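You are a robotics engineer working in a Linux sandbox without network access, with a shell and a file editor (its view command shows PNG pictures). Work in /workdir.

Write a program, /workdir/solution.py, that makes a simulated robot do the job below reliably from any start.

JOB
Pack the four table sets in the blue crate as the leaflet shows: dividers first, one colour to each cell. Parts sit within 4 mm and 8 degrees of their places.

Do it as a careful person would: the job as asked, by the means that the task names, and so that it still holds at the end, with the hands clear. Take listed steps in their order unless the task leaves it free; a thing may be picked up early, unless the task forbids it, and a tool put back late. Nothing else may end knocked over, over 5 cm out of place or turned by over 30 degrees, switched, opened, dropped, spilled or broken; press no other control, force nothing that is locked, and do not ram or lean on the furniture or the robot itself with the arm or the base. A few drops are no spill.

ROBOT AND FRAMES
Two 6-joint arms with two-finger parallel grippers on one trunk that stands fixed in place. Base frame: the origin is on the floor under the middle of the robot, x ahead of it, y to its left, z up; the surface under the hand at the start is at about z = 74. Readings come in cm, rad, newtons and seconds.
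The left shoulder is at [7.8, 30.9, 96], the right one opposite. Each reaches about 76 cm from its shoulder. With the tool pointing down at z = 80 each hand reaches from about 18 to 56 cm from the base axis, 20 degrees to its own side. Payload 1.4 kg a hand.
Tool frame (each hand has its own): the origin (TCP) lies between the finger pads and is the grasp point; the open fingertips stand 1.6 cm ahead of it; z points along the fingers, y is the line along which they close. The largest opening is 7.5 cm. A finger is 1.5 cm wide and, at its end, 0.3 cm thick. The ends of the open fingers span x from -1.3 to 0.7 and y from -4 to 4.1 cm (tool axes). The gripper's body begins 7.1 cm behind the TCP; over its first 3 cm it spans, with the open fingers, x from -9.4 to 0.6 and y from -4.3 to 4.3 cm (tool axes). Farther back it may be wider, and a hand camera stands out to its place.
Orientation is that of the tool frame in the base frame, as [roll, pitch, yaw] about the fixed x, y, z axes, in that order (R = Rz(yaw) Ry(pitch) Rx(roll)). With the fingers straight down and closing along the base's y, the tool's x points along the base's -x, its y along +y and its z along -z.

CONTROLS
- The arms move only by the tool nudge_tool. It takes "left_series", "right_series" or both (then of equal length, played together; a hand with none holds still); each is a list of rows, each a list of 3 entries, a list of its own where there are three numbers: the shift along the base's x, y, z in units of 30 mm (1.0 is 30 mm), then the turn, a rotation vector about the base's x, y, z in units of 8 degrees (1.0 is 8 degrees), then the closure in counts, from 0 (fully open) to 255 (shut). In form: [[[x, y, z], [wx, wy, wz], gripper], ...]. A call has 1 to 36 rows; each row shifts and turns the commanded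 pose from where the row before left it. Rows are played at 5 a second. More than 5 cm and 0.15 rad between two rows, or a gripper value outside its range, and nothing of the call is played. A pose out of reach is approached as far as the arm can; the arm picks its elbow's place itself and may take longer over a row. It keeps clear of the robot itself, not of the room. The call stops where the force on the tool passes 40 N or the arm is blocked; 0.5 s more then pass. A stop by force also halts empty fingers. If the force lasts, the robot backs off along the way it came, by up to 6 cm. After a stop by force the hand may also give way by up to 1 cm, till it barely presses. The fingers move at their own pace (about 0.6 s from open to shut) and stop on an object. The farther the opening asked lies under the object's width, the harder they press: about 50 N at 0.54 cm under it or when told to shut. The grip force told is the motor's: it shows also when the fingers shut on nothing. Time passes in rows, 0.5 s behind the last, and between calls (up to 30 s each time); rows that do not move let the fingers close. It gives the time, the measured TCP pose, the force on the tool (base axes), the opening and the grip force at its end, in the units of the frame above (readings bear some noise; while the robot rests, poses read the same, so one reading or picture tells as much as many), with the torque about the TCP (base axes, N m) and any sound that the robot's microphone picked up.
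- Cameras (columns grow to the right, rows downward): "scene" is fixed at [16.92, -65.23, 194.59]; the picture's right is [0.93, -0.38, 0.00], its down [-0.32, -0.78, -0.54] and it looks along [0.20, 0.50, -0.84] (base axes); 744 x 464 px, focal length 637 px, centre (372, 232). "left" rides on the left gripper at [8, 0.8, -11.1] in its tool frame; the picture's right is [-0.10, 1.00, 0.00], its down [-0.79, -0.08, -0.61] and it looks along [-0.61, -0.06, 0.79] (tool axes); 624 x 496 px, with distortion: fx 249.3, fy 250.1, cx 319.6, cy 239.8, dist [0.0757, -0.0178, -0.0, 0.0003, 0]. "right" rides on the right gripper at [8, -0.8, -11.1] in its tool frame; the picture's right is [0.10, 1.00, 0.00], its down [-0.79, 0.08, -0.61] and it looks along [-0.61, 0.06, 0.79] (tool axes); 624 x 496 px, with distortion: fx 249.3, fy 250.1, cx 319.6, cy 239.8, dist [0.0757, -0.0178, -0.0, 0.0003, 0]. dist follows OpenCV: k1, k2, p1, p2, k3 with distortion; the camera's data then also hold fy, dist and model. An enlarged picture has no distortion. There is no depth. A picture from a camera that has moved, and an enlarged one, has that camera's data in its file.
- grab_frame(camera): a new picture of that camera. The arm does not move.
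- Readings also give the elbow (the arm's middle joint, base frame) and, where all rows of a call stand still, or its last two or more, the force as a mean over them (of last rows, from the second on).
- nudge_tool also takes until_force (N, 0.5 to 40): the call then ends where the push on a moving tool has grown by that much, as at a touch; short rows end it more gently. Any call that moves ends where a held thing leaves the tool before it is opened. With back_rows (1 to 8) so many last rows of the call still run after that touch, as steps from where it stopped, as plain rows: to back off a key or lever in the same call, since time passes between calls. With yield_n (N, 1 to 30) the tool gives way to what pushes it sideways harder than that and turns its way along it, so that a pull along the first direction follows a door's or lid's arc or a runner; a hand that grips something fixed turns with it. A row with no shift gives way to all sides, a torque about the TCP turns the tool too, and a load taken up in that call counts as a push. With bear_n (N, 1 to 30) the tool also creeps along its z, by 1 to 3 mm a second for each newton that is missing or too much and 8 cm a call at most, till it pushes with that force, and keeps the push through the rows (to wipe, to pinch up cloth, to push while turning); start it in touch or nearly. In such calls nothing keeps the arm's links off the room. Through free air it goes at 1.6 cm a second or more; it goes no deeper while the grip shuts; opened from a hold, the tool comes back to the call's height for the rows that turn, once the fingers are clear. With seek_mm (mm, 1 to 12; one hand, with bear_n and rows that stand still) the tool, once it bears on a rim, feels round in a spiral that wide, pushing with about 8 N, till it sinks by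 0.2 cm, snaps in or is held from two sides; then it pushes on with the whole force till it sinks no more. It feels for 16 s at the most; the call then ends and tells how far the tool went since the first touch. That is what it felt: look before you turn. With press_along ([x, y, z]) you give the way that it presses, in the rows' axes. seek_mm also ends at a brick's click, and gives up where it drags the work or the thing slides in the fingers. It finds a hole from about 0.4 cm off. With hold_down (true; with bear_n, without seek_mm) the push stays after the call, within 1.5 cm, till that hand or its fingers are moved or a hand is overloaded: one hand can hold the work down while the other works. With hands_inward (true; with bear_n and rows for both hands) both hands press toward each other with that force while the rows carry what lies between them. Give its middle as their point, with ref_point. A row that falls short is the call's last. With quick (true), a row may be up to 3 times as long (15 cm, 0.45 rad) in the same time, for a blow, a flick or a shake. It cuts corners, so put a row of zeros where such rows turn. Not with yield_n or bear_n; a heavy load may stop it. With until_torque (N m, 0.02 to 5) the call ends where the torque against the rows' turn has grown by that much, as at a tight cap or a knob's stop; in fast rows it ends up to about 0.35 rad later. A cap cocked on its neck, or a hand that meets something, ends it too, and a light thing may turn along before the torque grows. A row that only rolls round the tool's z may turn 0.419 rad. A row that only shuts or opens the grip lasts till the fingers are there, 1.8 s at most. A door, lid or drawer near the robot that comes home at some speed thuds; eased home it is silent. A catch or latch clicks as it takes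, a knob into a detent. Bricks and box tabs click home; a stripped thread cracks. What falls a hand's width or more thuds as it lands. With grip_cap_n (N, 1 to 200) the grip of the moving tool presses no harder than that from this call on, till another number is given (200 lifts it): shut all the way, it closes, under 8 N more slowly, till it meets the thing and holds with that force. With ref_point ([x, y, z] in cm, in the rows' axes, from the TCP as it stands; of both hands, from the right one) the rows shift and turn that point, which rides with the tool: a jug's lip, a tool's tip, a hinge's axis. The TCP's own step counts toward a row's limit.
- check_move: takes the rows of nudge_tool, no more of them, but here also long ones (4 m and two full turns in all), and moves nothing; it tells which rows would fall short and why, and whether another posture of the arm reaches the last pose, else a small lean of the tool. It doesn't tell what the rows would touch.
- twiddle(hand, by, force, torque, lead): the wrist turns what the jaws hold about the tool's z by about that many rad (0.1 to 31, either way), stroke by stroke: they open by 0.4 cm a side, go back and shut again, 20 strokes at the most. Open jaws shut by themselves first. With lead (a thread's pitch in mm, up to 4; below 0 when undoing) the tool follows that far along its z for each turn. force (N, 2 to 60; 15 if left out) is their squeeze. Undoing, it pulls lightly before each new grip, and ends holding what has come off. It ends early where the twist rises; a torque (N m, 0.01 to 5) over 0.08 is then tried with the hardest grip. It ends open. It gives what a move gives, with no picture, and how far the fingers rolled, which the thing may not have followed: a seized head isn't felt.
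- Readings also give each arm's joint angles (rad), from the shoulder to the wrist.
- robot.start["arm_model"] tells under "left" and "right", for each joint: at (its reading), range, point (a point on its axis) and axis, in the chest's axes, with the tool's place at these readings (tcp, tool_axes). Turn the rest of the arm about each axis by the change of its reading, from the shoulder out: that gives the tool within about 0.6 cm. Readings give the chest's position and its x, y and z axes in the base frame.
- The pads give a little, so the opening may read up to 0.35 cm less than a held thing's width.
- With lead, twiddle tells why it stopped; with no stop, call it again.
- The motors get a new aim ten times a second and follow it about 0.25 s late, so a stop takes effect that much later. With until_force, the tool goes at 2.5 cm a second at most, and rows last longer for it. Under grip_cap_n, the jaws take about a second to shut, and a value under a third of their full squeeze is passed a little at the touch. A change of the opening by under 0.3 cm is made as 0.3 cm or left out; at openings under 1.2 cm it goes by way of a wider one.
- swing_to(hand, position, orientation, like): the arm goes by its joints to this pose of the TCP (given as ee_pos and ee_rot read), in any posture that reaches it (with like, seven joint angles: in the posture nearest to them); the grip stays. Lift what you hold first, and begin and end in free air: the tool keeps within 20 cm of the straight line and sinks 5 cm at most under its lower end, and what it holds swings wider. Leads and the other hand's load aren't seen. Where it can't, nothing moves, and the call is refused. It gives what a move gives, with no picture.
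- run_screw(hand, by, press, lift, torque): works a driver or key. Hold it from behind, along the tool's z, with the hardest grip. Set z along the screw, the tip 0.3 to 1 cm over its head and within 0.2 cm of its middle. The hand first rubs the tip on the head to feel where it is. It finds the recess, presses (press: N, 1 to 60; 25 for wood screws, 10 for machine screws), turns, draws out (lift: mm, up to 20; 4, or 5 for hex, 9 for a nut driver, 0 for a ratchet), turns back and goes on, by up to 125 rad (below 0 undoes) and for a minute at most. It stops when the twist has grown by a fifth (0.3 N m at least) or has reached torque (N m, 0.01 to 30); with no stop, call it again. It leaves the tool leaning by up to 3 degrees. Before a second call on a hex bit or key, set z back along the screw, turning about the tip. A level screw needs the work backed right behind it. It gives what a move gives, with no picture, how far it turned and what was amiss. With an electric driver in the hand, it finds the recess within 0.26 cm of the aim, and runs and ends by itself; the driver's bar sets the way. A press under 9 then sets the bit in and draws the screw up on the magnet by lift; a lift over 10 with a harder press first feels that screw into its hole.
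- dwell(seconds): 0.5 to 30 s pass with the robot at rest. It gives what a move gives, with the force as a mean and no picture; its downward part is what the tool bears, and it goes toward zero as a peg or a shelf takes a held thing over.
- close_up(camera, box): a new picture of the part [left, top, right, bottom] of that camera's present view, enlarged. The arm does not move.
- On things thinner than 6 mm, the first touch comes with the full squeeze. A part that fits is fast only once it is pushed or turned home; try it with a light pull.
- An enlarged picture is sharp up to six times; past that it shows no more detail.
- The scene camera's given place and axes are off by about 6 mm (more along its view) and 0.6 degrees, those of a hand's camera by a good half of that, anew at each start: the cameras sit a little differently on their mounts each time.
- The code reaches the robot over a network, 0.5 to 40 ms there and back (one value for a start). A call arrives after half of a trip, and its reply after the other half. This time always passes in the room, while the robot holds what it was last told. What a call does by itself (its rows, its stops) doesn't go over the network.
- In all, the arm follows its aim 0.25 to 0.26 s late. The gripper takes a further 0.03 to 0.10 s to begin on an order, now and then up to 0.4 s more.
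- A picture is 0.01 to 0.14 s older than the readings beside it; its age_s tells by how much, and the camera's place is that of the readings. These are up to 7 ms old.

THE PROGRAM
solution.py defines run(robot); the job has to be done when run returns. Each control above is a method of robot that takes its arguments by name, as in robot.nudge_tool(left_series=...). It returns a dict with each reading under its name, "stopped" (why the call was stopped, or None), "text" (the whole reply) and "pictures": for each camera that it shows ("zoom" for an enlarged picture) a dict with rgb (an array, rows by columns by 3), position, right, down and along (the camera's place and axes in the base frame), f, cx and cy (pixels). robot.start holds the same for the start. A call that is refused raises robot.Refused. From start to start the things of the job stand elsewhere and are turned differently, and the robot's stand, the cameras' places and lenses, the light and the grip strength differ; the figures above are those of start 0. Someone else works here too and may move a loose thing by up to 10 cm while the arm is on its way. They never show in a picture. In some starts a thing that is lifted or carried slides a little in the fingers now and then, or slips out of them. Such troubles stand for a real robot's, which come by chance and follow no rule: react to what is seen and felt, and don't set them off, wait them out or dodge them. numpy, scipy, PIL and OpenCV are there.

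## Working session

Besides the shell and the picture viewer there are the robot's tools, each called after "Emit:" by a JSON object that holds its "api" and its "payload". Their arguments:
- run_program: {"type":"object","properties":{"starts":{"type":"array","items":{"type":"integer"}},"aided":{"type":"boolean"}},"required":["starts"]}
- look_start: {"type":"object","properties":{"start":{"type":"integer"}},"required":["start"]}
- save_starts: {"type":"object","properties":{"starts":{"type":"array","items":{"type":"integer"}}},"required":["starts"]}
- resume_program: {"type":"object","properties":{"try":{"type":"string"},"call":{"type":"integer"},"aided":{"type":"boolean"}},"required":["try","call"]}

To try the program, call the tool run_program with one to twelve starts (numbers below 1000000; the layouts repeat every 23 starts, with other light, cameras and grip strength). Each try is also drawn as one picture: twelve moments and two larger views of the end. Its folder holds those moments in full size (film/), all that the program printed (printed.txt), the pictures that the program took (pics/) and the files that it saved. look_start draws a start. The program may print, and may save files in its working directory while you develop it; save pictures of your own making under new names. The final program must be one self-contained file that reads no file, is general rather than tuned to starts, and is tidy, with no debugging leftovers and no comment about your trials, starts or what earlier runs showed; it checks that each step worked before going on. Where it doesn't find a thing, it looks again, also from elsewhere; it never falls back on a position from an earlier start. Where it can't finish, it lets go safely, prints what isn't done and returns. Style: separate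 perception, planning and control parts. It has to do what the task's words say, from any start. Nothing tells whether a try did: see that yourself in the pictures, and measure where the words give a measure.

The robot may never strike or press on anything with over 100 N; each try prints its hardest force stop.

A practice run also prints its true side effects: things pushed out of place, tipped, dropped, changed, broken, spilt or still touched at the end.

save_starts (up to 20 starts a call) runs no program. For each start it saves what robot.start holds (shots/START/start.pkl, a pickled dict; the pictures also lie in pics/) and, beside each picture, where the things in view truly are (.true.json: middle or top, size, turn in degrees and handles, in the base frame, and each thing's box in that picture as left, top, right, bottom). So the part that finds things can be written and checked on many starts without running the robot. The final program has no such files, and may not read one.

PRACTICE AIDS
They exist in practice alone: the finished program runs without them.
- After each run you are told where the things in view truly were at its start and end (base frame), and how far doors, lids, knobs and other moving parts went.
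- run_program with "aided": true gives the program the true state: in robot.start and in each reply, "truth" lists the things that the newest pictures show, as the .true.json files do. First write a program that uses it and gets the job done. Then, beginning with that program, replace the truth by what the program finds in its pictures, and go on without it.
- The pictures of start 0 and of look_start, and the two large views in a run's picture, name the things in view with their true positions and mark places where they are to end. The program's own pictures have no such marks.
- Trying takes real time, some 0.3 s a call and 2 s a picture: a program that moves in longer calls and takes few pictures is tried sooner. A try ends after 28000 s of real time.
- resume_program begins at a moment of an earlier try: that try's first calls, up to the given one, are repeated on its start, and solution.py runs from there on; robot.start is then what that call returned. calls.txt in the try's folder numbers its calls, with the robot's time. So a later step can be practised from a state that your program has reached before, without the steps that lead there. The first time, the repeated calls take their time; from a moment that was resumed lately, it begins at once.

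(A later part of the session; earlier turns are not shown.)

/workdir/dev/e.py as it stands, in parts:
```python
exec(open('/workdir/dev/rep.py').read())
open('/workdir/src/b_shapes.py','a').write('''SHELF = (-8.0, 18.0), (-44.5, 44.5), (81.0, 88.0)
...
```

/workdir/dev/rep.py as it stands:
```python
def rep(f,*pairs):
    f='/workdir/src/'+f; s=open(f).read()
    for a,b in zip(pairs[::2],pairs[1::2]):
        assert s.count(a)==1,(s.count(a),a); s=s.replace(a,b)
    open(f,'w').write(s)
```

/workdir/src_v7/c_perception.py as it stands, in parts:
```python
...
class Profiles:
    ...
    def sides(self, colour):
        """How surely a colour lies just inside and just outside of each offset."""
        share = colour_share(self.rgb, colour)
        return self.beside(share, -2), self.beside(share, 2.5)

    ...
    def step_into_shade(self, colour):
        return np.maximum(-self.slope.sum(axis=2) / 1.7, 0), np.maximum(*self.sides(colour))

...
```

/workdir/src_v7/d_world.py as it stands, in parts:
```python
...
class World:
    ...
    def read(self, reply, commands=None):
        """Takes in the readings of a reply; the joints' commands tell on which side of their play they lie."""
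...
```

```bash
cd /workdir && cat src/f_control.py
```

```text
# ======================================================================================================
# CONTROL
# ======================================================================================================

class Setback(Exception):
    """A move or a step did not work out. It may be tried again."""


class Drive:
    """Commands for one arm. Friction makes each joint rest short of its command, so the command leads the goal."""
    LEAST_TURN = 0.0012

    def __init__(self, hand):
        self.hand, self.command, self.closure = hand, hand.reading, 0
        self.in_step = False
        self.heading = np.zeros(6)
        self.friction = np.ones((2, 6))

    def usual_lead(self, q):
        torques = abs(gravity_torques(self.hand.name, q))
        return np.array([4.5, 2.0, 6.0, 8.5, 9.0, 9.0]) / 1000 + torques * np.array([0, 2.0, 2.0, 7.0, 10.0, 0]) / 1000

    def commands_along(self, path):
        """The commands under which the readings follow a path. A joint that is to stay is eased off."""
        commands, reached, lead = [], self.hand.reading, self.command - self.hand.reading
        limit = self.usual_lead(reached) * np.where(abs(path - reached).max(axis=0) > self.LEAST_TURN, 2.5, 0.5)
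        lead = np.clip(lead, -limit, limit)
        for q in path:
            moving = abs(q - reached) > self.LEAST_TURN
            self.heading = np.where(moving, np.sign(q - reached), self.heading)
            needed = self.usual_lead(q) * np.where(self.heading > 0, *self.friction)
            sticking = self.heading * lead - abs(q - self.hand.reading) / 4
            lead, reached = np.where(moving, [self.heading * np.maximum(needed, sticking), q], [lead, reached])
            commands.append(np.clip(reached + lead, JOINT_LOW, JOINT_HIGH))
        return commands

    def learn(self, before):
        """Learns the friction from how far the joints that have just moved rest behind their command."""
        q = self.hand.reading
        share = np.clip(self.heading * (self.command - q) / self.usual_lead(q), 0.3, 2.5)
        for row, sign in zip(self.friction, (1, -1)):
            row += 0.25 * (share - row) * ((self.heading == sign) & (sign * (q - before) > 0.004))

    def rows(self, commands, stride):
        """Rows for nudge_tool that pass through the commands, moving by about stride in each."""
        poses = [tool_at(self.hand.name, q) for q in [self.command] + commands]
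        steps = [twist_between(*pair) for pair in zip(poses, poses[1:])]
        lengths = np.cumsum([0] + [max(np.linalg.norm(step[:3]), 32 * np.linalg.norm(step[3:])) + 1e-6 for step in steps])
        count = math.ceil(lengths[-1] / stride) + min(3, int(1.5 * lengths[-1] / stride))
        paces = np.minimum(np.minimum(np.arange(1, count + 1) / 2, np.arange(count, 0, -1) ** 1.5 / 6), 1)
        rows, last = [], poses[0]
        for length in np.cumsum(paces) / paces.sum() * lengths[-1]:
            q = [np.interp(length, lengths, joint) for joint in np.transpose([self.command] + commands)]
            pose = tool_at(self.hand.name, q)
            rows.append([((pose[:3, 3] - last[:3, 3]) / 3).tolist(),
                         (rotation_vector(pose @ inverse(last)) / (8 * DEG)).tolist(), self.closure])
            last = pose
        self.command = commands[-1]
        return rows

    def pause(self, count):
        return [[[0, 0, 0], [0, 0, 0], self.closure]] * count


class Rig:
    """The robot's controls, in terms of true poses."""

    def __init__(self, robot, world):
        self.robot, self.world = robot, world
        self.drives = {hand: Drive(hand) for hand in world.hands.values()}
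        self.lenses = {camera: (np.array(picture['rgb'].shape[1::-1]), picture['f'], (picture['cx'], picture['cy']))
                       for camera, picture in robot.start['pictures'].items()}

    def call(self, control, **arguments):
        try:
            reply = getattr(self.robot, control)(**arguments)
        except self.robot.Refused as refusal:
            for drive in self.drives.values():
                drive.in_step = False
            raise Setback(f'{control} was refused: {refusal}') from refusal
        self.world.read(reply, {hand: drive.command for hand, drive in self.drives.items()})
        return reply

    def picture(self, camera, target=None, radius=0.0):
        """A new view without distortion: the whole field, or enlarged round a target."""
        size, focal, centre = self.lenses[camera]
        middle, half = size / 2, size / 2
        if target is not None:
            point = apply(inverse(self.world.cameras[camera].pose), target)
            half = half * np.clip(radius * focal / point[2] / half[1], 1 / 6, 1)
            middle = np.clip(point[:2] / point[2] * focal + centre, half, size - half)
        reply = self.robot.close_up(camera=camera, box=np.concatenate([middle - half, middle + half]).round(2).tolist())
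        return self.world.view(camera, reply['pictures']['zoom'])

    def get_in_step(self, hand):
        """Makes the arm's command known, by sending the arm to where it is. It must be in free air."""
        drive = self.drives[hand]
        if not drive.in_step:
            drive.command = np.clip(hand.reading, JOINT_LOW, JOINT_HIGH)
            pose = tool_at(hand.name, drive.command)
            with contextlib.suppress(Setback):
                self.call('swing_to', hand=hand.name, position=pose[:3, 3].tolist(),
                          orientation=Rotation.from_matrix(pose[:3, :3]).as_euler('xyz').tolist())
            drive.in_step = True

    def play(self, hand, rows):
        drive = self.drives[hand]
        for first in range(0, len(rows), 36):
            reply = self.call('nudge_tool', **{f'{hand.name}_series': rows[first:first + 36]})
            if reply['stopped'] or 'out of reach' in reply['text']:
                drive.command, drive.in_step = hand.reading, False
                raise Setback(f'the {hand.name} arm was stopped: ' + (reply['stopped'] or 'out of reach'))

    def follow(self, hand, path, stride):
        """Moves along joint readings and waits till the arm rests."""
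        self.get_in_step(hand)
        drive = self.drives[hand]
        self.play(hand, drive.rows(drive.commands_along(path), stride) + drive.pause(3))

    def fly(self, hand, path):
        """Moves briskly through free air, where the joints' lag tells their friction."""
        before = hand.reading
        self.follow(hand, path, 3.6)
        self.expect(hand, path[-1], 2.2)
        self.drives[hand].learn(before)

    def line(self, hand, *goals, stride=1.5):
        """Moves the tool straight from pose to pose."""
        path = []
        for start, end in zip((hand.pose,) + goals, goals):
            twist = twist_between(start, end)
            count = math.ceil(max(np.linalg.norm(twist[:3]), 20 * np.linalg.norm(twist[3:])) / 0.4 + 1e-9)
            path += [hand.reading_for(start @ from_twist(twist * k / count)) for k in range(1, count + 1)]
        self.follow(hand, path, stride)

    @staticmethod
    def expect(hand, q, tolerance):
        """Makes sure that nothing has kept the tool from where some joint readings put it."""
        if np.linalg.norm((tool_at(hand.name, q) - tool_at(hand.name, hand.reading))[:3, 3]) > tolerance:
            raise Setback(f'the {hand.name} hand has met something')

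    def withdraw(self, hand, grasp):
        """Draws open fingers off a part."""
        self.line(hand, moved(hand.pose, (grasp.standoff + 0.7) * way_out(hand.pose, grasp)))

    def aim(self, hand, points, frame, targets, tolerances):
        """Trims the wrist till the shoulder alone can lower points that ride with the tool onto their targets.

        The wrist makes the finest steps. Targets and their tolerances are given along the axes of a frame."""
        weights, reluctance = 1 / np.ravel(tolerances), np.diag([1e4, 0, 1e4, 10, 10, 30])
        for patience in np.linspace(1, 2, 8):
            rates = np.vstack([frame[:3, :3].T @ hand.rates(point) for point in points]) * weights[:, None]
            misses = (targets - apply(inverse(frame) @ hand.pose, points)).ravel() * weights
            trim = np.linalg.solve(rates.T @ rates + reluctance ** 2, rates.T @ misses) * (0, 0, 0, 1, 1, 1)
            if abs(rates @ trim).reshape(-1, 3)[:, :2].max() < patience:
                break
            self.follow(hand, [hand.reading + trim], 3.0)

    def hoist(self, hand, point, rise):
        """Raises a point that rides with the tool, by the shoulder alone."""
        self.follow(hand, [hand.reading + rise / hand.rates(point)[2, 1] * np.eye(6)[1]], 0.6)

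    def lower(self, hand, point, height, tolerance):
        """Takes a point that rides with the tool down to a height, in two pushes at most."""
        for _ in range(2):
            above = apply(hand.pose, point)[2] - height
            if above > tolerance:
                self.hoist(hand, point, -above)

    def set_gap(self, hand, gap):
        """Sets the opening that the fingers take in the next move."""
        self.drives[hand].closure = round(255 * (1 - gap / FULL_GAP))

    def grip(self, hand, gap):
        """Eases the arm off whatever it presses on, and then moves the fingers."""
        self.get_in_step(hand)
        drive = self.drives[hand]
        easing = drive.rows(drive.commands_along([hand.reading]), 3.0)
        self.set_gap(hand, gap)
        self.play(hand, easing + drive.pause(2))
```

```bash
cd /workdir && cat src/g_task.py
```

```text
# ======================================================================================================
# TASK
# ======================================================================================================

class Scout:
    """Takes the arms through free air, and keeps the world up to date with what their cameras see."""

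    def __init__(self, world, rig):
        self.world, self.rig = world, rig
        self.used = {name: [] for name in HANDS}
        self.clues, self.crate_known = [], False

    def travel(self, hand, q, gap=FULL_GAP):
        """Takes an arm to joint readings; empty fingers take a gap on the way."""
        load = self.world.load_of(hand)
        if not load:
            self.rig.set_gap(hand, gap)
        surroundings = surroundings_of(self.world, [load], [self.world.other(hand)])
        self.rig.fly(hand, plan_path(hand, surroundings, q, hand.gap if load else max(gap, hand.gap), load))

    def park(self, hand, outward=60):
        if np.linalg.norm(hand.reading - folded(outward)) > 0.1:
            self.travel(hand, folded(outward))

    def make_room(self, worker, tools, target):
        """Has the other arm stand clear of a worker's way through some tool poses, with its camera on a target."""
        watcher = self.world.other(worker)
        q = watching_posture(self.world, watcher, worker, [worker.reading_for(tool) for tool in tools], target)
        if q is not watcher.reading:
            self.travel(watcher, q)

    def look(self, cameras, subject=None, target=None, radius=17.0):
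        """Takes pictures and updates all that they show. Gives them, and whether the subject was found."""
        world = self.world
        views = [self.rig.picture(camera, subject.middle if subject else target, radius) for camera in cameras]
        if world.observe(views, world.crate) is False:
            matched, shown = world.agreement(views, world.crate)
            if matched < 0.45 * (shown - 20):
                self.crate_known = False
                raise Setback('the crate is not where it was')
        for thing, view in itertools.product(world.things, views):
            if thing not in (subject, world.crate):
                world.take_in(view, thing)
        for view in views if subject else ():
            world.reconsider(view, subject)
        return views, subject and world.observe(views, subject)

    def confirm(self, thing, *camera_sets):
        """Looks at a thing until it is seen. If it never is and no hand has it, it counts as lost."""
        if not any(self.look(cameras, thing)[1] for cameras in camera_sets):
            if not thing.holder:
                self.lose(thing)
            raise Setback(f'the {thing} is not where it was')

    def lose(self, thing):
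        self.clues.insert(0, thing.middle)
        self.world.things.remove(thing)
        self.world.shake(thing.middle)

    def find_crate(self):
        for camera, *turns in LOOKOUTS:
            for outward, name in sorted(zip(turns, HANDS), reverse=True):
                self.park(self.world.hands[name], outward)
            self.crate_known = any(self.world.discover_crate(self.rig.picture(camera, pose[:3, 3], 22))
                                   for pose in self.world.crate_candidates(self.rig.picture(camera))[:2])
            if self.crate_known:
                return
        raise Setback('the crate was not found')

    def scan(self, name, spots):
        """Views of spots on the table, each from a new posture of a hand, and one by the scene camera.

        Each comes with its camera's pose relative to the crate, which outlasts later corrections."""
        world, hand, records = self.world, self.world.hands[name], []
        self.park(world.other(hand))
        for spot in spots:
            q = viewpoint(hand, surroundings_of(world), spot, self.used[name])
            if q is not None:
                self.used[name].append(q)
                self.travel(hand, q)
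                view, = self.look([name])[0]
                world.see_jaws(view)
                records.append((view, inverse(world.crate.pose) @ view.pose))
        view, = self.look(['scene'], target=np.mean(spots, axis=0) + 3 * Z, radius=20)[0]
        return records + [(view, inverse(world.crate.pose) @ view.pose)]

    def discover(self, records, wanted, centre=None):
        for view, local in records:
            view.pose = self.world.crate.pose @ local
        self.world.discover([view for view, _ in records], wanted, centre)

    def calibrate(self, name):
        """Learns an arm's errors from views of the crate."""
        crate = self.world.crate
        self.scan(name, [crate.pose[:3, 3]] * 3)
        matched, shown = self.world.agreement([self.rig.picture(name)], crate)
        if matched < 0.75 * max(shown, 50):
            raise Setback(f'the {name} camera does not show the crate where it should be')

    def survey(self, wanted):
        """Calibrates the arms and finds the parts beside the crate."""
        crate, records = self.world.crate, []
        for name, side in SIDE.items():
            self.calibrate(name)
            records += self.scan(name, crate.pose[:3, 3] + SURVEY_SPOTS * (1, side, 1))
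        self.discover(records, wanted)

    def search(self, wanted):
        """Looks for missing parts: where they were last seen, near their like, and then all over the table."""
        world = self.world
        clues = self.clues[:world.missing(wanted).total()]
        centres = clues + [clue + 13 * offset for clue in clues for offset in circle(3)]
        centres += [thing.middle for kind, _ in world.missing(wanted) for thing in world.of_kind(kind)]
        centres += [world.crate.middle + y * Y for y in (-35, 35, 0)]
        for area in apart(np.array([shift(x, y, TABLE_Z) for x, y, _ in centres]), 12, 8):
            if world.missing(wanted):
                records = self.scan('left' if area[1, 3] > 0 else 'right', apply(area, 4 * circle(3)))
                self.discover(records, wanted, area[:3, 3] if clues else None)

    def look_over(self):
        """Sees whether the uppermost parts in the crate have stayed where they were put."""
        world, target = self.world, self.world.crate.middle + 4 * Z
        for hand in world.hands.values():
            self.make_room(hand, [hand.pose], target)
        views, _ = self.look(CAMERAS, target=target, radius=20)
        for thing in world.of_kind('cup') + world.of_kind('spoon'):
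            world.observe(views, thing)


SURVEY_SPOTS = np.array([(0, 20, 0), (6, 32, 0), (-8, 38, 0), (0, 44, 0)])
CAMERAS = ('scene',) + HANDS


class Handler:
    """Takes parts and sets them down."""

    def __init__(self, world, rig, scout):
        self.world, self.rig, self.scout = world, rig, scout
        self.vacated = []

    def pick(self, thing, hold):
        """Takes a thing from where it stands, or from the other hand."""
        hand, grasp, rig, giver = hold.hand, hold.grasp, self.rig, thing.holder
        reach, way = inverse(thing.slack_pose) @ hold.tool, way_out(hold.tool, grasp)

        def tool_as_seen():
            if np.linalg.norm(rotation_vector(inverse(hold.tool) @ thing.slack_pose @ reach)) > 30 * DEG:
                raise Setback(f'the {thing} is turned otherwise than it seemed')
            return thing.slack_pose @ reach

        if thing.kind == 'spoon':
            self.scout.look(['scene'], thing)
        self.scout.travel(hand, hand.reading_for(moved(hold.tool, grasp.standoff * way)), grasp.entry_gap)
        self.scout.confirm(thing, HANDS if giver else [hand.name], CAMERAS)
        tool = tool_as_seen()
        rig.line(hand, moved(tool, (grasp.standoff - 1) * way), moved(tool, 0.4 * way))
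        rig.expect(hand, hand.reading_for(tool), 1.3)
        self.scout.look([hand.name] + ['scene'] * (not thing.round or not thing.upright), thing)
        tool = tool_as_seen()
        rig.aim(hand, [Z], np.eye(4), apply(tool, [Z]), (0.1, 0.1, 0.1))
        rig.lower(hand, Z, apply(tool, Z)[2], 0.12)
        rig.expect(hand, hand.reading_for(tool), 0.7)
        rig.grip(hand, 0)
        if hand.empty:
            raise Setback(f'the fingers missed the {thing}')
        # The fingers square the thing between them, but leave it as it is along their pads.
        held = from_twist(twist_between(hand.pose, thing.pose @ reach) * (1, 0, 1, 0, 1, 0)) @ inverse(grasp.holding)
        if giver:
            given = thing.grasp
            rig.grip(giver, given.exit_gap)
            self.attach(thing, hold, held)
            rig.withdraw(giver, given)
        else:
            self.draw_out(thing, hold, held)

    def attach(self, thing, hold, held):
        """Believes a thing to be held. An upright cup, gripped across its rim, has hardly moved."""
        share = 0.16 if thing.kind == 'cup' and thing.upright else 1.0
        thing.grasp = hold.grasp
        self.world.put(thing, hold.hand.pose @ held, share * held_spread(thing, held), hold.hand)

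    def draw_out(self, thing, hold, held):
        """Lifts a thing off its place. If the arm sags, it has stuck and its tray hangs on it, so it is put back."""
        hand, carrier, stand = hold.hand, thing.parent, thing.slack_pose
        pocketed = thing.upright and not thing.round
        free = stand @ inverse(held) if pocketed and thing.kind == 'spoon' else eased(thing, hand.pose)
        slide = (free - hand.pose)[:3, 3] * (thing.kind == 'divider')
        self.world.drag(carrier, free[:3, 3], 0.7 * slide, 0.03 if thing.round else 0.2 + 0.3 * np.linalg.norm(slide))
        if thing.upright and not thing.in_crate:
            self.vacated.append((thing.kind, self.world.tracker.leave_behind(thing)))
        self.attach(thing, hold, held)
        if np.linalg.norm(free - hand.pose) > 0.15:
            self.rig.line(hand, free, stride=0.5)
        self.rig.line(hand, lifted := moved(free, LIFT * way_up(thing, free)))
        if pocketed and hand.pose[2, 3] < lifted[2, 3] - 1.2:
            self.rig.line(hand, free, stride=0.7)
            self.let_go(thing, stand, carrier)
            raise Setback(f'the {thing} has stuck')

    def let_go(self, thing, pose, carrier):
        hand = thing.holder
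        self.rig.grip(hand, thing.grasp.exit_gap)
        self.world.put(thing, pose, resting_spread(pose, *SETTLING[thing.kind]), carrier)
        if not thing.upright:
            self.world.tracker.restart(thing, loose_spread(thing.shape, 0.3))
        self.rig.withdraw(hand, thing.grasp)

    def check_hold(self, thing, cameras):
        """Sees how a thing now sits in the fingers. True if the pictures tell it."""
        _, seen = self.scout.look(cameras, thing, radius=13 if thing.kind == 'spoon' else 17)
        if thing.holder.empty and not seen:
            raise Setback(f'the {thing} has left the fingers')
        return seen

    def hand_over(self, thing, goal):
        """Passes a thing to the other hand. Gives the hold with which that one will set it down at a goal."""
        giver, taker = thing.holder, self.world.other(thing.holder)
        self.check_hold(thing, [giver.name, 'scene'])
        router = Router(self.world, thing)
        meeting = router.meeting(giver, thing.grasp, router.receivable(taker, goal))
        if meeting is None:
            raise Setback(f'the {thing} cannot be handed over')
        self.scout.make_room(giver, [meeting.giving], meeting.giving[:3, 3])
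        self.scout.travel(giver, giver.reading_for(meeting.giving))
        self.check_hold(thing, HANDS)
        self.pick(thing, meeting.put._replace(tool=thing.pose @ meeting.taking))
        if meeting.put.tool is not None:
            self.scout.make_room(taker, [meeting.put.tool], goal.pose[:3, 3] + 4 * Z)
        return meeting.put

    def put_down(self, thing, goal, hold):
        hand, grasp = hold.hand, hold.grasp
        seat = min((Frame(spin @ grasp.release, goal) for spin in symmetries(thing)),
                   key=lambda seat: np.linalg.norm(twist_between(tool_for(thing, seat.pose), hold.tool)[3:]))
        self.scout.travel(hand, hand.reading_for(tool_for(thing, seat.pose, LIFT)))
        self.scout.make_room(hand, [hold.tool], goal.pose[:3, 3] + 4 * Z)
        self.check_hold(thing, [hand.name] if thing.round else HANDS)
        if thing.round or tilt_of(seat.pose) > 45 * DEG:
            self.set_down(thing, seat)
        elif thing.kind == 'spoon':
            self.insert_spoon(thing, seat)
        else:
            self.insert_divider(thing, seat)
        self.let_go(thing, seat.pose @ inverse(grasp.release), goal.parent)
        self.scout.confirm(thing, HANDS, CAMERAS)

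    def dip(self, thing, seat, points, targets, tolerances, depth):
        """Aims points of a held thing at targets in a seat's axes, and lowers the first by a depth past its target."""
        held = apply(thing.local, points)
        self.rig.aim(thing.holder, held, seat.pose, np.array(targets), tolerances)
        self.rig.lower(thing.holder, held[0], apply(seat.pose, targets[0])[2] - depth, 0.2 + 0.2 * depth)

    def insert_divider(self, thing, seat):
        """Dips the near end into its slot, sets it against the wall, and lets the far end down into its own slot."""
        hand, rim = thing.holder, Crate.HEIGHT - Crate.FLOOR
        toward = np.sign(seat.pose[:3, 0] @ (arm_base(hand.name) - seat.pose[:3, 3]))
        ends = np.array([12.7 * toward * X, -12.7 * toward * X])

        def hold_ends_at(near, far, past):
            slanted = seat.pose @ shift(past * toward) @ turn('y', toward * (far - near) / 25.4)
            self.rig.line(hand, tool_for(thing, slanted, (near + far) / 2), stride=0.7)

        def depths_in_slots():
            self.check_hold(thing, CAMERAS)
            return [(rim - z) * (abs(y) < 0.4) for _, y, z in apply(inverse(seat.pose) @ thing.pose, ends)]

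        near_depth = 0
        for aside in (0, 0, 0, 0.15, -0.15, 0):
            if near_depth < 0.3:
                hold_ends_at(rim + 0.5, rim + 2.3, -0.2)
                self.check_hold(thing, CAMERAS)
                self.dip(thing, seat, ends, ends + (-0.2 * toward, aside, rim),
                         [(0.12, 0.045, 0.1), (9, 0.12, 99)], 0.8)
                near_depth, _ = depths_in_slots()
            if near_depth >= 0.3:
                hold_ends_at(rim - 1.0, rim + 0.6, 0.1)
                for height, leeway, depth in ((0.25, 0.1, 0), (0.1, 0.05, 1.0)):
                    self.dip(thing, seat, ends[::-1], ends[::-1] + [(0.1 * toward, aside, rim + height), 2.7 * Z],
                             [(0.15, leeway, 0.1), (9, 0.15, 99)], depth)
                hold_ends_at(-0.5, -0.5, 0)
                near_depth, far_depth = depths_in_slots()
                if min(near_depth, far_depth) > rim - 1.0:
                    return
        raise Setback(f'the {thing} does not go into its slots')

    def insert_spoon(self, thing, seat):
        hand, rim = thing.holder, Crate.POCKET_TOP - Crate.FLOOR
        for x, y in ((0, 0), (0, 0), (0.25, 0), (-0.25, 0), (0, 0.25), (0, -0.25)):
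            self.rig.line(hand, tool_for(thing, seat.pose, rim + 0.7))
            self.check_hold(thing, CAMERAS)
            self.dip(thing, seat, [0 * Z], [(x, y, rim)], (0.06, 0.06, 0.1), 0.9)
            if (inverse(seat.pose) @ thing.pose)[2, 3] < rim - 0.45:
                self.rig.line(hand, tool_for(thing, seat.pose, 1.8), tool_for(thing, seat.pose), stride=0.7)
                if self.check_hold(thing, HANDS) and np.linalg.norm((thing.pose - seat.pose)[:2, 3]) < 0.6:
                    return
        raise Setback(f'the {thing} does not go into its pocket')

    def set_down(self, thing, seat):
        self.rig.line(thing.holder, tool_for(thing, seat.pose, 5.5), tool_for(thing, seat.pose, 0.8))
        self.check_hold(thing, CAMERAS)
        for leeway in (0.15, 0.19, math.inf):
            self.dip(thing, seat, [0 * Z], [0 * Z], (0.08, 0.08, 0.1), 0.03)
            if ground_distance(thing, seat) < leeway:
                return
            self.rig.hoist(thing.holder, thing.local[:3, 3], 0.6)

    def set_aside(self, thing):
        """Gets rid of a held thing that can't be packed."""
        hand = thing.holder
        self.scout.park(self.world.other(hand))
        tool = landing(self.world, thing)
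        if tool is None:
            raise Setback(f'there is no room to set the {thing} down')
        self.scout.travel(hand, hand.reading_for(moved(tool, LIFT * Z)))
        self.rig.line(hand, tool)
        self.let_go(thing, thing.pose, self.world.carrier_at(thing.middle))

    def get_clear(self):
        """Takes both hands into free air after a setback, and forgets a thing that has left the fingers."""
        self.rig.call('dwell', seconds=1.0)
        for hand in self.world.hands.values():
            load = self.world.load_of(hand)
            if not load and hand.grip_force > 10:
                self.rig.grip(hand, min(FULL_GAP, hand.gap + 1.5))
            if hand.pose[2, 3] < CRUISING_Z - 2:
                self.world.mishaps.append(hand.pose)
                self.rig.line(hand, moved(hand.pose, LIFT * (Z if load else way_out(hand.pose))))
            if load and hand.empty and not self.scout.look([hand.name], load)[1]:
                self.scout.lose(load)


def tool_for(thing, pose, height=0.0):
    """The tool's pose that holds a thing at some height above a pose."""
    return moved(pose @ inverse(thing.local), height * Z)


class Packer:
    """Works through the leaflet until every place is seen to be filled."""
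    ATTEMPTS = 6

    def __init__(self, robot):
        self.world = World(robot.start)
        self.rig = Rig(robot, self.world)
        self.scout = Scout(self.world, self.rig)
        self.handler = Handler(self.world, self.rig, self.scout)
        self.steps, self.latest = [], None

    @property
    def places(self):
        return [place for step in self.steps for place in step]

    @property
    def wanted(self):
        return Counter((place.kind, place.colour) for place in self.places)

    def attempt(self, action, *arguments):
        """Runs an action. After a setback, says so and gets the hands clear. True if it worked."""
        try:
            action(*arguments)
            return True
        except Setback as setback:
            print(f'Setback: {setback}.')
        self.world.unsettle()
        for _ in range(3):
            with contextlib.suppress(Setback):
                self.handler.get_clear()
                break
        return False

    def occupant(self, place):
        """The thing that sits well enough in a place. The one just set down has to leave a margin."""
        limit = 0.7 if place is self.latest and place.attempts < 3 and place.kind in ('bowl', 'cup') else 1.0
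        return next((thing for thing in self.world.of_kind(place.kind, place.colour)
                     if not thing.holder and misfit(thing, place) < limit), None)

    def open_places(self):
        """The empty places with nothing packed above them, of the first step that has any."""
        def is_open(place):
            above = self.places[self.places.index(place):]
            return not any(self.occupant(other) for other in above if ground_distance(other, place) < 1)

        return next(filter(None, (list(filter(is_open, step)) for step in self.steps)), [])

    def choose(self, places):
        """The next errand toward filling some places, or None."""
        packed, kind, errands = [self.occupant(place) for place in self.places], places[0].kind, []
        for colour in dict.fromkeys(place.colour for place in places):
            things = [thing for thing in self.world.of_kind(kind, colour) if thing not in packed]
            errands += share_out(self.world, things, [place for place in places if place.colour == colour],
                                 self.rests_for(kind), self.free_spots())
        return most_urgent([errand for errand in errands if errand.route.take])

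    def free_spots(self):
        """The spots on the trays from which a dish or a bowl has gone."""
        return unoccupied([spot for kind, spot in self.handler.vacated if kind in ('dish', 'bowl')], self.world.things, 10)

    def rests_for(self, kind):
        """The free places where a thing of some kind can stand for a while."""
        places = unoccupied([place for place in self.places if place.kind == kind], self.world.of_kind(kind), 4)
        if kind == 'spoon':
            return [Frame(place.local @ flip, place.parent) for place in places for flip in FLIPS]
        return {'divider': [], 'dish': self.free_spots()}.get(kind, self.free_spots() + places)

    def carry(self, thing, route):
        _, take, put, stop = route
        self.scout.make_room(take.hand, [hold.tool for hold in (take, put) if hold.hand is take.hand],
                             stop.pose[:3, 3] + 4 * Z)
        if not thing.holder:
            self.handler.pick(thing, take)
        if put.hand is not take.hand:
            put = self.handler.hand_over(thing, stop)
        if put.tool is not None:
            self.handler.put_down(thing, stop, put)

    def fill_one(self, places):
        if not self.scout.crate_known:
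            self.scout.find_crate()
        missing = self.world.missing(self.wanted)
        if any(missing[place.kind, place.colour] for place in places):
            self.scout.search(self.wanted)
        thing, self.latest, route = self.choose(places) or (None, places[0], None)
        self.latest.attempts += 1
        if thing is None:
            raise Setback(f'no {places[0].colour} {places[0].kind} is within reach')
        self.carry(thing, route)
        if route.stop is not self.latest and (route := Router(self.world, thing).best_route(self.latest)).take:
            self.carry(thing, route)

    def get_bearings(self):
        self.world.forget()
        for name in HANDS:
            self.world.see_jaws(self.rig.picture(name))
        self.scout.find_crate()
        self.steps = leaflet_steps(self.world.crate)
        self.scout.survey(self.wanted)
        self.scout.search(self.wanted)

    def stand_back(self):
        for thing in [thing for thing in self.world.things if thing.holder]:
            self.handler.set_aside(thing)
        for hand in sorted(self.world.hands.values(), key=lambda hand: -hand.pose[2, 3]):
            self.scout.park(hand, 20)

    def persist(self, action):
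        return any(self.attempt(action) for _ in range(3))

    def fill_all(self):
        while (places := self.open_places()) and max(place.attempts for place in places) < self.ATTEMPTS:
            self.attempt(self.fill_one, places)

    def pack(self):
        if not self.persist(self.get_bearings):
            print('Nothing is packed: the crate was not found.')
            return
        self.fill_all()
        if not self.open_places():
            self.persist(self.scout.look_over)
            self.fill_all()
        self.persist(self.stand_back)
        left = [f'{place.colour} {place.kind}' for place in self.places if not self.occupant(place)]
        print('Not packed: ' + ', '.join(left) + '.' if left else 'All parts are packed.')


def run(robot):
    Packer(robot).pack()
```

```bash
cd /workdir && cat dev/t30.py dev/t24.py dev/t29.py && cat src/z_dev.py
```

```text
exec(open('/workdir/dev/rp.py').read())
class _R:
    def picture(s,cam,*a): return next(v for v in s.V if v.camera==cam)
ims=[]
for n in sys.argv[2:]:
    w,V,_=load(sys.argv[1],'w%03d'%int(n)); v=V[0]; e,S,_=w.tracker.relation(w.cameras[v.camera],w.crate); c0=w.crate.pose
    r=_R(); r.V=V; Scout(w,r).look([v.camera]); p=inverse(w.cameras[v.camera].pose)@w.crate.pose
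    print(n,'sd',(np.sqrt(np.diag(S))*[1,1,1,57,57,57]).round(1),'change',(twist_between(e,p)*[1,1,1,57,57,57]).round(1),'%d/%d'%w.agreement([v],w.crate),'crate moved',(twist_between(c0,w.crate.pose)*[1,1,1,57,57,57]).round(1)[[0,1,5]],(w.hands[v.camera].errors[0]*57).round(1))
    u=v.project(apply(p,w.crate.shape.corners))*2.5; a=np.maximum(u.min(0)-15,0).astype(int); b=(u.max(0)+15).astype(int)
    ims.append(overlay(w,v,2.5)[a[1]:b[1],a[0]:b[0]])
sheet(ims,3)
# crate acquisition test with perturbed arm errors
exec(open('/workdir/dev/rp.py').read())
import copy
rng=np.random.default_rng(0)
cases=[]
cache='/workdir/dev/t24.pkl'
if not os.path.exists(cache):
    for run in sorted(glob.glob('/workdir/runs/02[0-3]*')):
        run=run.split('/')[-1]
        ws=sorted(glob.glob(f'/workdir/runs/{run}/w*.pkl')); 
        W,_,_=load(run,ws[min(len(ws)-1,150)][-8:-4]); seen=Counter()
        for f in ws[:30]:
            w,V,_=load(run,f[-8:-4]); v=V[0]; c=v.camera
            if seen[c]>=2 or c=='scene': continue
            h=w.hands[c]; h.errors=W.hands[c].errors; h.parent.local=W.hands[c].parent.local; h.assume(h.errors); w.cameras[c].local=W.cameras[c].local
            w.crate.local=W.crate.local; v.pose=w.cameras[c].pose; w.things=[w.crate]
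            s=w.fit(v,w.crate,inverse(v.pose)@w.crate.pose,spread_of(0.4,0.02))
            if s and s.quality>.85 and s.count>100: seen[c]+=1; cases.append((run,f[-8:-4],h.errors,w.cameras[c].local,w.crate.local,s.pose))
    pickle.dump(cases,open(cache,'wb'))
cases=pickle.load(open(cache,'rb'))
res=Counter(); t0=time.time()
for run,n,err,mount,cl,true in cases:
    w,V,_=load(run,n); v=V[0]; c=v.camera; h=w.hands[c]; line=''
    for mode in 'dddttt':
        w.things=[w.crate]
        w.tracker.restart(h,np.diag(Hand.DEVIATIONS.ravel()**2)); h.errors=err.copy(); h.errors[0]+=rng.normal(0,1,6)*(0.03,0.02,0.03,0.05,0.04,0.04); h.assume(h.errors); w.cameras[c].local=mount; v.pose=w.cameras[c].pose
        w.put(w.crate,cl,resting_spread(cl,0.7,0.02))
        ok=w.discover_crate(v) if mode=='d' else w.observe([v],w.crate)
        got=inverse(w.cameras[c].pose)@w.crate.pose
        good=np.linalg.norm(twist_between(true,got)*[1,1,1,13,13,13])<0.8
        r='+' if ok and good else 'X' if ok else '-'; res[mode+r]+=1; line+=r
        if r=='X' and len(sys.argv)>1: print(run,n,mode,(twist_between(true,got)*[1,1,1,57,57,57]).round(1),'%d/%d'%w.agreement([v],w.crate))
    if line!='++++++' and len(sys.argv)==1: print(run,n,c,line,end=' | ')
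print(); print(sorted(res.items()),time.time()-t0)
# replay the calibration check
exec(open('/workdir/dev/rp.py').read())
class _R:
    def picture(s,cam,*a): return next(v for v in s.V if v.camera==cam)
for run in sys.argv[1:]:
    L=[l.split() for l in open(f'/workdir/runs/{run}/log.txt') if ' look None' in l or 'PICK' in l]
    L=L[:next(i for i,l in enumerate(L) if l[2]=='PICK')]
    files=sorted(glob.glob(f'/workdir/runs/{run}/pics/*zoom.png'),key=lambda f:int(f.split('/')[-1].split('_')[0]))
    out=''
    for i,l in enumerate(L):
        if l[4][0]=='s' and i>=3 and (i==3 or L[i-4][4][0]=='s'):
            w,V,_=load(run,'w%03d'%int(l[0])); k=_U(open(f'/workdir/runs/{run}/w%03d.pkl'%int(l[0]),'rb')).load()[1][0][0]
            r=_R(); r.V=V; Scout(w,r).look(['scene']); name={'l':'left','r':'right'}[L[i-1][4][0]]
            v=w.view(name,loadpic(files[k+1])); s=w.fit(v,w.crate,inverse(v.pose)@w.crate.pose,3*Tracker.MODEL_ERROR); s2=w.fit(v,w.crate,inverse(v.pose)@w.crate.pose,spread_of(.15,.01))
            if s is None or s2 is None: continue
            out+=' | %s q%.2f n%d s%.0f; q%.2f s%.0f %s'%(name[0],s.quality,s.count,s.surprise,s2.quality,s2.surprise,(twist_between(inverse(v.pose)@w.crate.pose,s2.pose)*[10,10,10,57,57,57]).round(1))+'\n'
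    print(run);print(out,end='')


# ---- development hooks ----
import pickle as _pk, time as _tm, traceback as _tb
np.set_printoptions(precision=2, suppress=True, linewidth=200)
_F = None; _EV = []; _S = dict(n=0, t=0, truth={}, ids={}, agree={})
def _log(*a): print('%4d %6.1f' % (_S['n'], _S['t']), *a, file=_F, flush=True)
def _id(t): return _S['ids'].setdefault(t, len(_S['ids']))
def _nm(t): return '%s%s%d' % (t.colour[0], t.kind[:3], _id(t))
def _tw(a, b): return twist_between(a, b) * [10, 10, 10, 57.3, 57.3, 57.3]
class _Proxy:
    def __init__(s, r): s._r = r; s.start = r.start; s.Refused = r.Refused
    def __getattr__(s, name):
        def f(**k):
            r = getattr(s._r, name)(**k); _S['n'] += 1; _S['t'] = r.get('time', _S['t'])
            if not r.get('pictures'): _S['truth'] = {}
            elif r.get('truth'):
                T = r['truth']; T = T.get('things') if isinstance(T, dict) else T
                _S['truth'].update({(x['name'], tuple(x['centre'])): x for x in T if 'centre' in x})
            W = ('sound', 'heard', 'thud', 'click', 'out of reach', 'stop')
            if r.get('stopped') or any(w in r['text'] for w in W[:-1]): _log('TEXT', r['stopped'], [l for l in r['text'].split('\n') if any(w in l for w in W)])
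            return r
        return f
def _wrap(cls, name):
    def deco(f):
        orig = getattr(cls, name); setattr(cls, name, lambda *a, **k: f(orig, *a, **k))
    return deco
@_wrap(World, 'read')
def _(o, w, reply, commands=None): o(w, reply, commands); _S['reply'] = reply
@_wrap(World, 'view')
def _(o, w, camera, picture):
    v = o(w, camera, picture); v.n = _S['n']; _S['k'] = v.k = _S.get('k', -1) + 1; return v
def _dump(name, w, views, extra=None):
    _pk.dump((w, [(v.k, v.n, v.camera, v.pose, v.robot) for v in views], extra), open(name, 'wb'))
@_wrap(World, 'observe')
def _(o, w, views, t, *a):
    if t is w.crate: _dump('w%03d.pkl' % _S['n'], w, views, (_S.get('focus'), list(_S['truth'].values())))
    return o(w, views, t, *a)
@_wrap(World, 'discover')
def _(o, w, views, *a): _dump('d%03d.pkl' % _S['n'], w, views, a); return o(w, views, *a)
def _truth_rel(w, t):
    T = list(_S['truth'].values())
    for x in T:
        if x['name'] == 'blue crate': _S['crate'] = shift(*x['centre'][:2], 74) @ turn('z', (x['yaw'] + 90) * DEG)
    if 'crate' not in _S: return ''
    est = apply(inverse(w.crate.pose) @ t.pose, t.shape.middle)
    c = [(apply(inverse(_S['crate']), x['centre']), x) for x in T if x['name'].startswith(t.colour) and x['name'].endswith(t.kind)]
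    c = [e for e in c if np.linalg.norm(e[0] - est) < 6]
    return 'true-est %s tilt %s/%.0f' % (((c[0][0] - est) * 10).round(1), c[0][1]['tilt'], tilt_of(t.pose) / DEG) if c else ''
@_wrap(Scout, 'look')
def _(o, p, cams, f=None, *a, **k):
    w = p.world; before = f and f.local; c0 = w.crate.pose
    views, res = o(p, cams, f, *a, **k); s = ''
    for v in views:
        s += ' ' + v.camera[0] + ':' + ','.join('%d/%d' % w.agreement([v], t) for t in (w.crate, f) if t)
        im = cv2.resize(np.clip(v.rgb[:, :, ::-1] * 1.3, 0, 255).astype(np.uint8), None, fx=1.5, fy=1.5, interpolation=cv2.INTER_CUBIC)
        for t in w.things:
            pose = inverse(v.pose) @ t.pose
            if not v.contains(apply(pose, t.shape.cloud[::10])).any(): continue
            u = (v.project(apply(pose, visible_outline(v, t, pose, w.blockers(v, t, pose)).points)) + .5) * 1.5 - .5
            for q in u: cv2.circle(im, (int(q[0] * 16), int(q[1] * 16)), 10, (255, 0, 255), -1, cv2.LINE_AA, 4)
        cv2.putText(im, str(v.n), (5, 20), 0, .7, (0, 255, 255), 2); cv2.imwrite('ov%03d.jpg' % v.n, im)
    ends = ''
    if f and f.kind == 'divider' and (f.holder or f.in_crate): ends = (apply(inverse(w.crate.pose) @ f.pose, [12.7 * X, -12.7 * X]) - (0, 0, 4.6)).ravel().round(2)
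    _log('look', res, s, *(('| d', _tw(before, f.local).round(1), _truth_rel(w, f), ends) if f else ()))
    return views, res
@_wrap(Rig, 'follow')
def _(o, rig, h, path, *a, **k):
    q0 = h.reading.copy(); o(rig, h, path, *a, **k); _EV.append(('follow', _S['n'], h.name, q0, path[-1], rig.drives[h].command, h.reading.copy(), rig.drives[h].heading.copy()))
    a, b, c = (tool_at(h.name, q) for q in (q0, path[-1], h.reading))
    _log('  move', h.name[0], (b - a)[:3, 3], 'miss', ((c - b)[:3, 3] * 10).round(1), 'dq', ((h.reading - path[-1]) * 1000).round().astype(int), 'F', np.round(_S['reply'][h.name + '_force']).astype(int), h.gap)
@_wrap(Rig, 'grip')
def _(o, rig, h, gap): o(rig, h, gap); _log('  grip', round(gap, 2), '->', h.gap, h.grip_force)
@_wrap(Handler, 'pick')
def _(o, p, t, hold):
    _S['focus'] = t; _log('PICK', _nm(t), hold.hand.name, 'cost %.1f' % hold.cost, t.pose[:3, 3], 'off %.1f tilt %.0f lean %.0f elbow %.2f' % (hold.grasp.holding[0, 3], 180 - tilt_of(hold.grasp.holding) / DEG, math.asin(hold.tool[2, 1]) / DEG, hold.hand.reading_for(hold.tool)[2])); return o(p, t, hold)
@_wrap(Handler, 'put_down')
def _(o, p, t, goal, hold):
    _log('PUT', _nm(t), goal.local[:3, 3], 'cost %.1f elbow %.2f' % (hold.cost, hold.hand.reading_for(hold.tool)[2])); r = o(p, t, goal, hold)
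    _log('PLACED', _nm(t), ((t.pose - goal.pose)[:3, 3] * 10).round(1), 'tilt %.1f misfit %.2f' % (tilt_of(t.local) / DEG, misfit(t, goal)), _truth_rel(p.world, t)); return r
@_wrap(Scout, 'discover')
def _(o, p, r, wanted, *a):
    old = list(p.world.things); o(p, r, wanted, *a); _log('FOUND', len(p.world.things), *['%s %s' % (_nm(t), t.pose[:3, 3].round(1)) + (' ' + _truth_rel(p.world, t) if len(old) > 12 else '') for t in p.world.things if t not in old], 'MISSING', dict(p.world.missing(wanted)))
@_wrap(World, 'reconsider')
def _(o, w, v, t):
    c, l = t.conviction, t.local; o(w, v, t)
    if c != t.conviction: _log('  FLIP?', v.camera, '%.1f -> %.1f' % (c, t.conviction), 'FLIPPED' * (l is not t.local))
@_wrap(Setback, '__init__')
def _(o, e, *a):
    o(e, *a); _log('SETBACK', *a); _S['sb'] = _S.get('sb', 0) + 1
    if _S['sb'] > _MAXSB: raise RuntimeError('too many setbacks')
_MAXSB = 7
@_wrap(Packer, 'stand_back')
def _(o, p):
    o(p); _log('FINAL', *['%s%s:%.2f/%d' % (q.colour[0], q.kind[:3], min([misfit(t, q) for t in p.world.of_kind(q.kind, q.colour)] + [99]), q.attempts) for q in p.places])
@_wrap(Scout, 'look_over')
def _(o, p):
    b = {t: t.local for t in p.world.things}; o(p); _log('FINAL look_over moved', *['%s:%.1f' % (_nm(t), 10 * np.linalg.norm(apply(t.local, t.shape.middle) - apply(l, t.shape.middle))) for t, l in b.items() if t.kind in ('cup', 'spoon')])
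@_wrap(Packer, 'fill_one')
def _(o, p, *a, **k):
    if sum(q.attempts for q in p.places) > 4 + _MAXSB + sum(q.attempts > 0 for q in p.places): raise RuntimeError('too many redos')
    r, p.rig.robot = p.rig.robot, None; _pk.dump((p, _S['ids']), open('ck%03d.pkl' % _S['n'], 'wb')); p.rig.robot = r
    return o(p, *a, **k)
class _U(_pk.Unpickler):
    def find_class(s, m, n): return globals()[n] if n in globals() and not m.startswith(('numpy', 'scipy', 'coll')) else super().find_class(m, n)
@_wrap(Packer, '__init__')
def _(o, p, robot):
    if robot.start['time'] == 0: return o(p, robot)
    name = open('/workdir/dev/resume.txt').read().split(); q, _S['ids'] = _U(open('/workdir/runs/%s/ck%03d.pkl' % (name[0], int(name[1])), 'rb')).load()
    vars(p).update(vars(q)); p.rig.robot = robot; _S['n'] = int(name[1]); _S['resumed'] = True
@_wrap(Packer, 'get_bearings')
def _(o, p): _S.get('resumed') or o(p)
_run = run
def run(robot):
    global _F; _F = open('log.txt', 'w'); t0 = _tm.time()
    import sys, types
    if __name__ not in sys.modules or vars(sys.modules[__name__]) is not globals():
        m = sys.modules[__name__] = types.ModuleType(__name__); vars(m).update(globals())
    try: _run(_Proxy(robot))
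    except Exception: _log(_tb.format_exc()); print(_tb.format_exc()[-400:])
    finally: _pk.dump((None, _EV), open('events.pkl', 'wb')); print('real %.0f s cpu %.0f' % (_tm.time() - t0, _tm.process_time()))
```

```bash
cd /workdir && grep -n "Setback" runs/025_start149/printed.txt | head; nproc; free -g; df -h /workdir | tail -1
```

```text
1:Setback: the right camera does not show the crate where it should be.
2:Setback: the right camera does not show the crate where it should be.
3:Setback: the left hand has met something.
4:Setback: the left hand has met something.
5:Setback: the green cup is not where it was.
6:Setback: the left arm was stopped: stopped in row 12 (left hand): the held thing left the tool; the commanded pose is now the measured one.
7:Setback: the right hand has met something.
2
               total        used        free      shared  buff/cache   available
Mem:               3           0           2           0           1           3
Swap:              0           0           0
/dev/vda        252G   14G   68G  18% /
```

```bash
cd /workdir && cp -r src src_v8_base && python3 - <<'E'
exec(open('/workdir/dev/rep.py').read())
rep('c_perception.py', "return np.maximum(-self.slope.sum(axis=2) / 1.7, 0), np.maximum(*self.sides(colour))", "return np.maximum(-self.slope.sum(axis=2) / 1.7 - 0.06, 0), np.maximum(*self.sides(colour))")
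E
sh dev/build.sh && cat dev/rp.py | head -40 && (python3 dev/t30.py 025_start149 29 31 33 62 & python3 dev/t24.py; wait)
```

```text
2662 solution.py
exec(open('/workdir/dev/h.py').read())
class _U(pickle.Unpickler):
    def find_class(s,m,n):
        return globals()[n] if n in globals() and not m.startswith(('numpy','scipy','coll')) else super().find_class(m,n)
def load(run,name):
    run='/workdir/runs/'+run
    w,vs,extra=_U(open(f'{run}/{name}.pkl','rb')).load()
    for t in w.things: t.shape=SHAPES.get(t.kind) or DIVIDERS[t.colour]
    for t in w.things: vars(t).setdefault('conviction',math.inf)
    vars(w).setdefault('mishaps',[])
    files=sorted(glob.glob(run+'/pics/*zoom.png'),key=lambda f:int(f.split('/')[-1].split('_')[0])); V=[]
    for k,n,cam,pose,robot in vs:
        v=View(cam,loadpic(files[k]),pose,robot); v.n=n; V.append(v)
    return w,V,extra
def overlay(w,view,k=1,gain=1.3,extra=[]):
    it=[]
    for t,P,c in [(t,t.pose,(255,0,255)) for t in w.things]+[(t,P,(0,255,255)) for t,P in extra]:
        pose=inverse(view.pose)@P
        o=visible_outline(view,t,pose,w.blockers(view,t,pose)); it.append((apply(pose,o.points),c,''))
    im=draw(view,it,k,gain); cv2.putText(im,str(getattr(view,'n','')),(5,20),0,.7,(0,255,255),2); return im
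def CUP(wall,rim=(2.75,5.65)): SHAPES['cup']=Vessel(wall,rim)
29 sd [2.8 2.3 3.3 2.4 2.8 2.5] change [-0.4 -4.  -2.4 -4.1  1.9 -1. ] 160/169 crate moved [0.1 0.1 0.3] [ 1.2  0.2  1.1 -4.4 -1.1  1.1]
31 sd [0.6 0.6 0.5 0.7 0.7 0.7] change [ 1.6  0.3 -0.6  1.1  1.5  1. ] 168/176 crate moved [1.7 0.1 2.3] [ 1.7  0.2  0.5 -3.9 -0.4  0.2]
33 sd [0.5 0.5 0.6 0.6 0.6 0.4] change [-0.7  0.8 -0.   0.7 -0.4  0.3] 139/164 crate moved [-0.1  0.2 -1. ] [ 1.9  0.5 -0.4 -3.  -0.1  1.3]
62 sd [2.5 1.6 2.4 1.9 3.3 2. ] change [ 0.5 -0.3 -0.7  0.   4.5  1.1] 170/174 crate moved [0.6 0.3 3.2] [ 0.9 -1.  -0.  -1.3  0.5 -2.3]
020_start16 w007 left +-++++ | 020_start16 w037 right X++++X | 020_start3 w007 left ---+++ | 020_start3 w029 right ++-+++ | 021_start50 w009 left -+-+++ | 021_start50 w012 left ---+++ | 021_start50 w059 right ---+++ | 021_start54 w007 left ++-+++ | 021_start54 w010 left ---+++ | 021_start54 w029 right ---+++ | 021_start54 w031 right -+-+++ | 022_start56 w007 left +--+++ | 022_start56 w010 left ---+++ | 022_start56 w028 right --++++ | 022_start56 w030 right ---+++ | 022_start66 w007 left ++-+++ | 022_start66 w062 right ---X+X | 022_start73 w007 left X+++XX | 022_start73 w010 left --++++ | 022_start73 w047 right ---XX+ | 022_start83 w009 left +-++++ | 022_start83 w030 right ++-+++ | 023_start106 w012 left +-++++ | 023_start106 w029 right ---+++ | 023_start106 w031 right ----++ | 023_start47 w007 left -+++++ | 023_start47 w040 right -----X | 023_start62 w007 left +--+++ | 023_start62 w010 left +-++++ | 023_start62 w028 right ---+++ | 023_start62 w048 right ---+++ | 023_start96 w007 left +-+X++ | 023_start96 w010 left ---+++ | 023_start96 w040 right ---XXX | 023_start96 w055 right ---X++ | 
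[('d+', 63), ('d-', 73), ('dX', 2), ('t+', 122), ('t-', 3), ('tX', 13)] 43.90116047859192
```

```bash
cd /workdir && python3 dev/t24.py v
```

```text
020_start16 w037 d [ 0.3  2.6 -0.9  0.8  0.1  0.2] 121/135
020_start16 w037 t [ 0.3  2.6 -1.   0.8  0.1  0.2] 120/135
022_start66 w062 t [ 0.1 -1.2  0.1  0.  -0.2 -0.1] 123/146
022_start66 w062 t [ 0.1 -1.1  0.1  0.  -0.2 -0.1] 123/145
022_start73 w007 d [-0.5 -0.2  0.5  0.2  1.1  0.2] 142/159
022_start73 w007 t [-0.5 -0.2  0.5  0.2  1.1  0.1] 142/159
022_start73 w007 t [-0.5 -0.2  0.5  0.1  1.1  0.1] 142/159
022_start73 w047 t [ 0.1 -1.2  0.2  0.1 -0.1 -0.1] 138/146
022_start73 w047 t [ 0.1 -1.2  0.2  0.2 -0.1 -0.1] 138/146
023_start47 w040 t [ 0.  -1.   0.1  0.1 -0.3 -0.1] 124/144
023_start96 w007 t [ 0.6  0.3 -0.6 -0.2 -1.2 -0.2] 139/156
023_start96 w040 t [ 0.1 -1.6  0.2  0.1 -0.3 -0.1] 123/137
023_start96 w040 t [ 0.1 -1.5  0.2  0.1 -0.2 -0.1] 123/137
023_start96 w040 t [ 0.1 -1.5  0.2  0.1 -0.2 -0.1] 123/137
023_start96 w055 t [-1.1  2.  -0.3  0.5 -0.2 -0.9] 88/105

[('d+', 63), ('d-', 73), ('dX', 2), ('t+', 122), ('t-', 3), ('tX', 13)] 46.658167123794556
```

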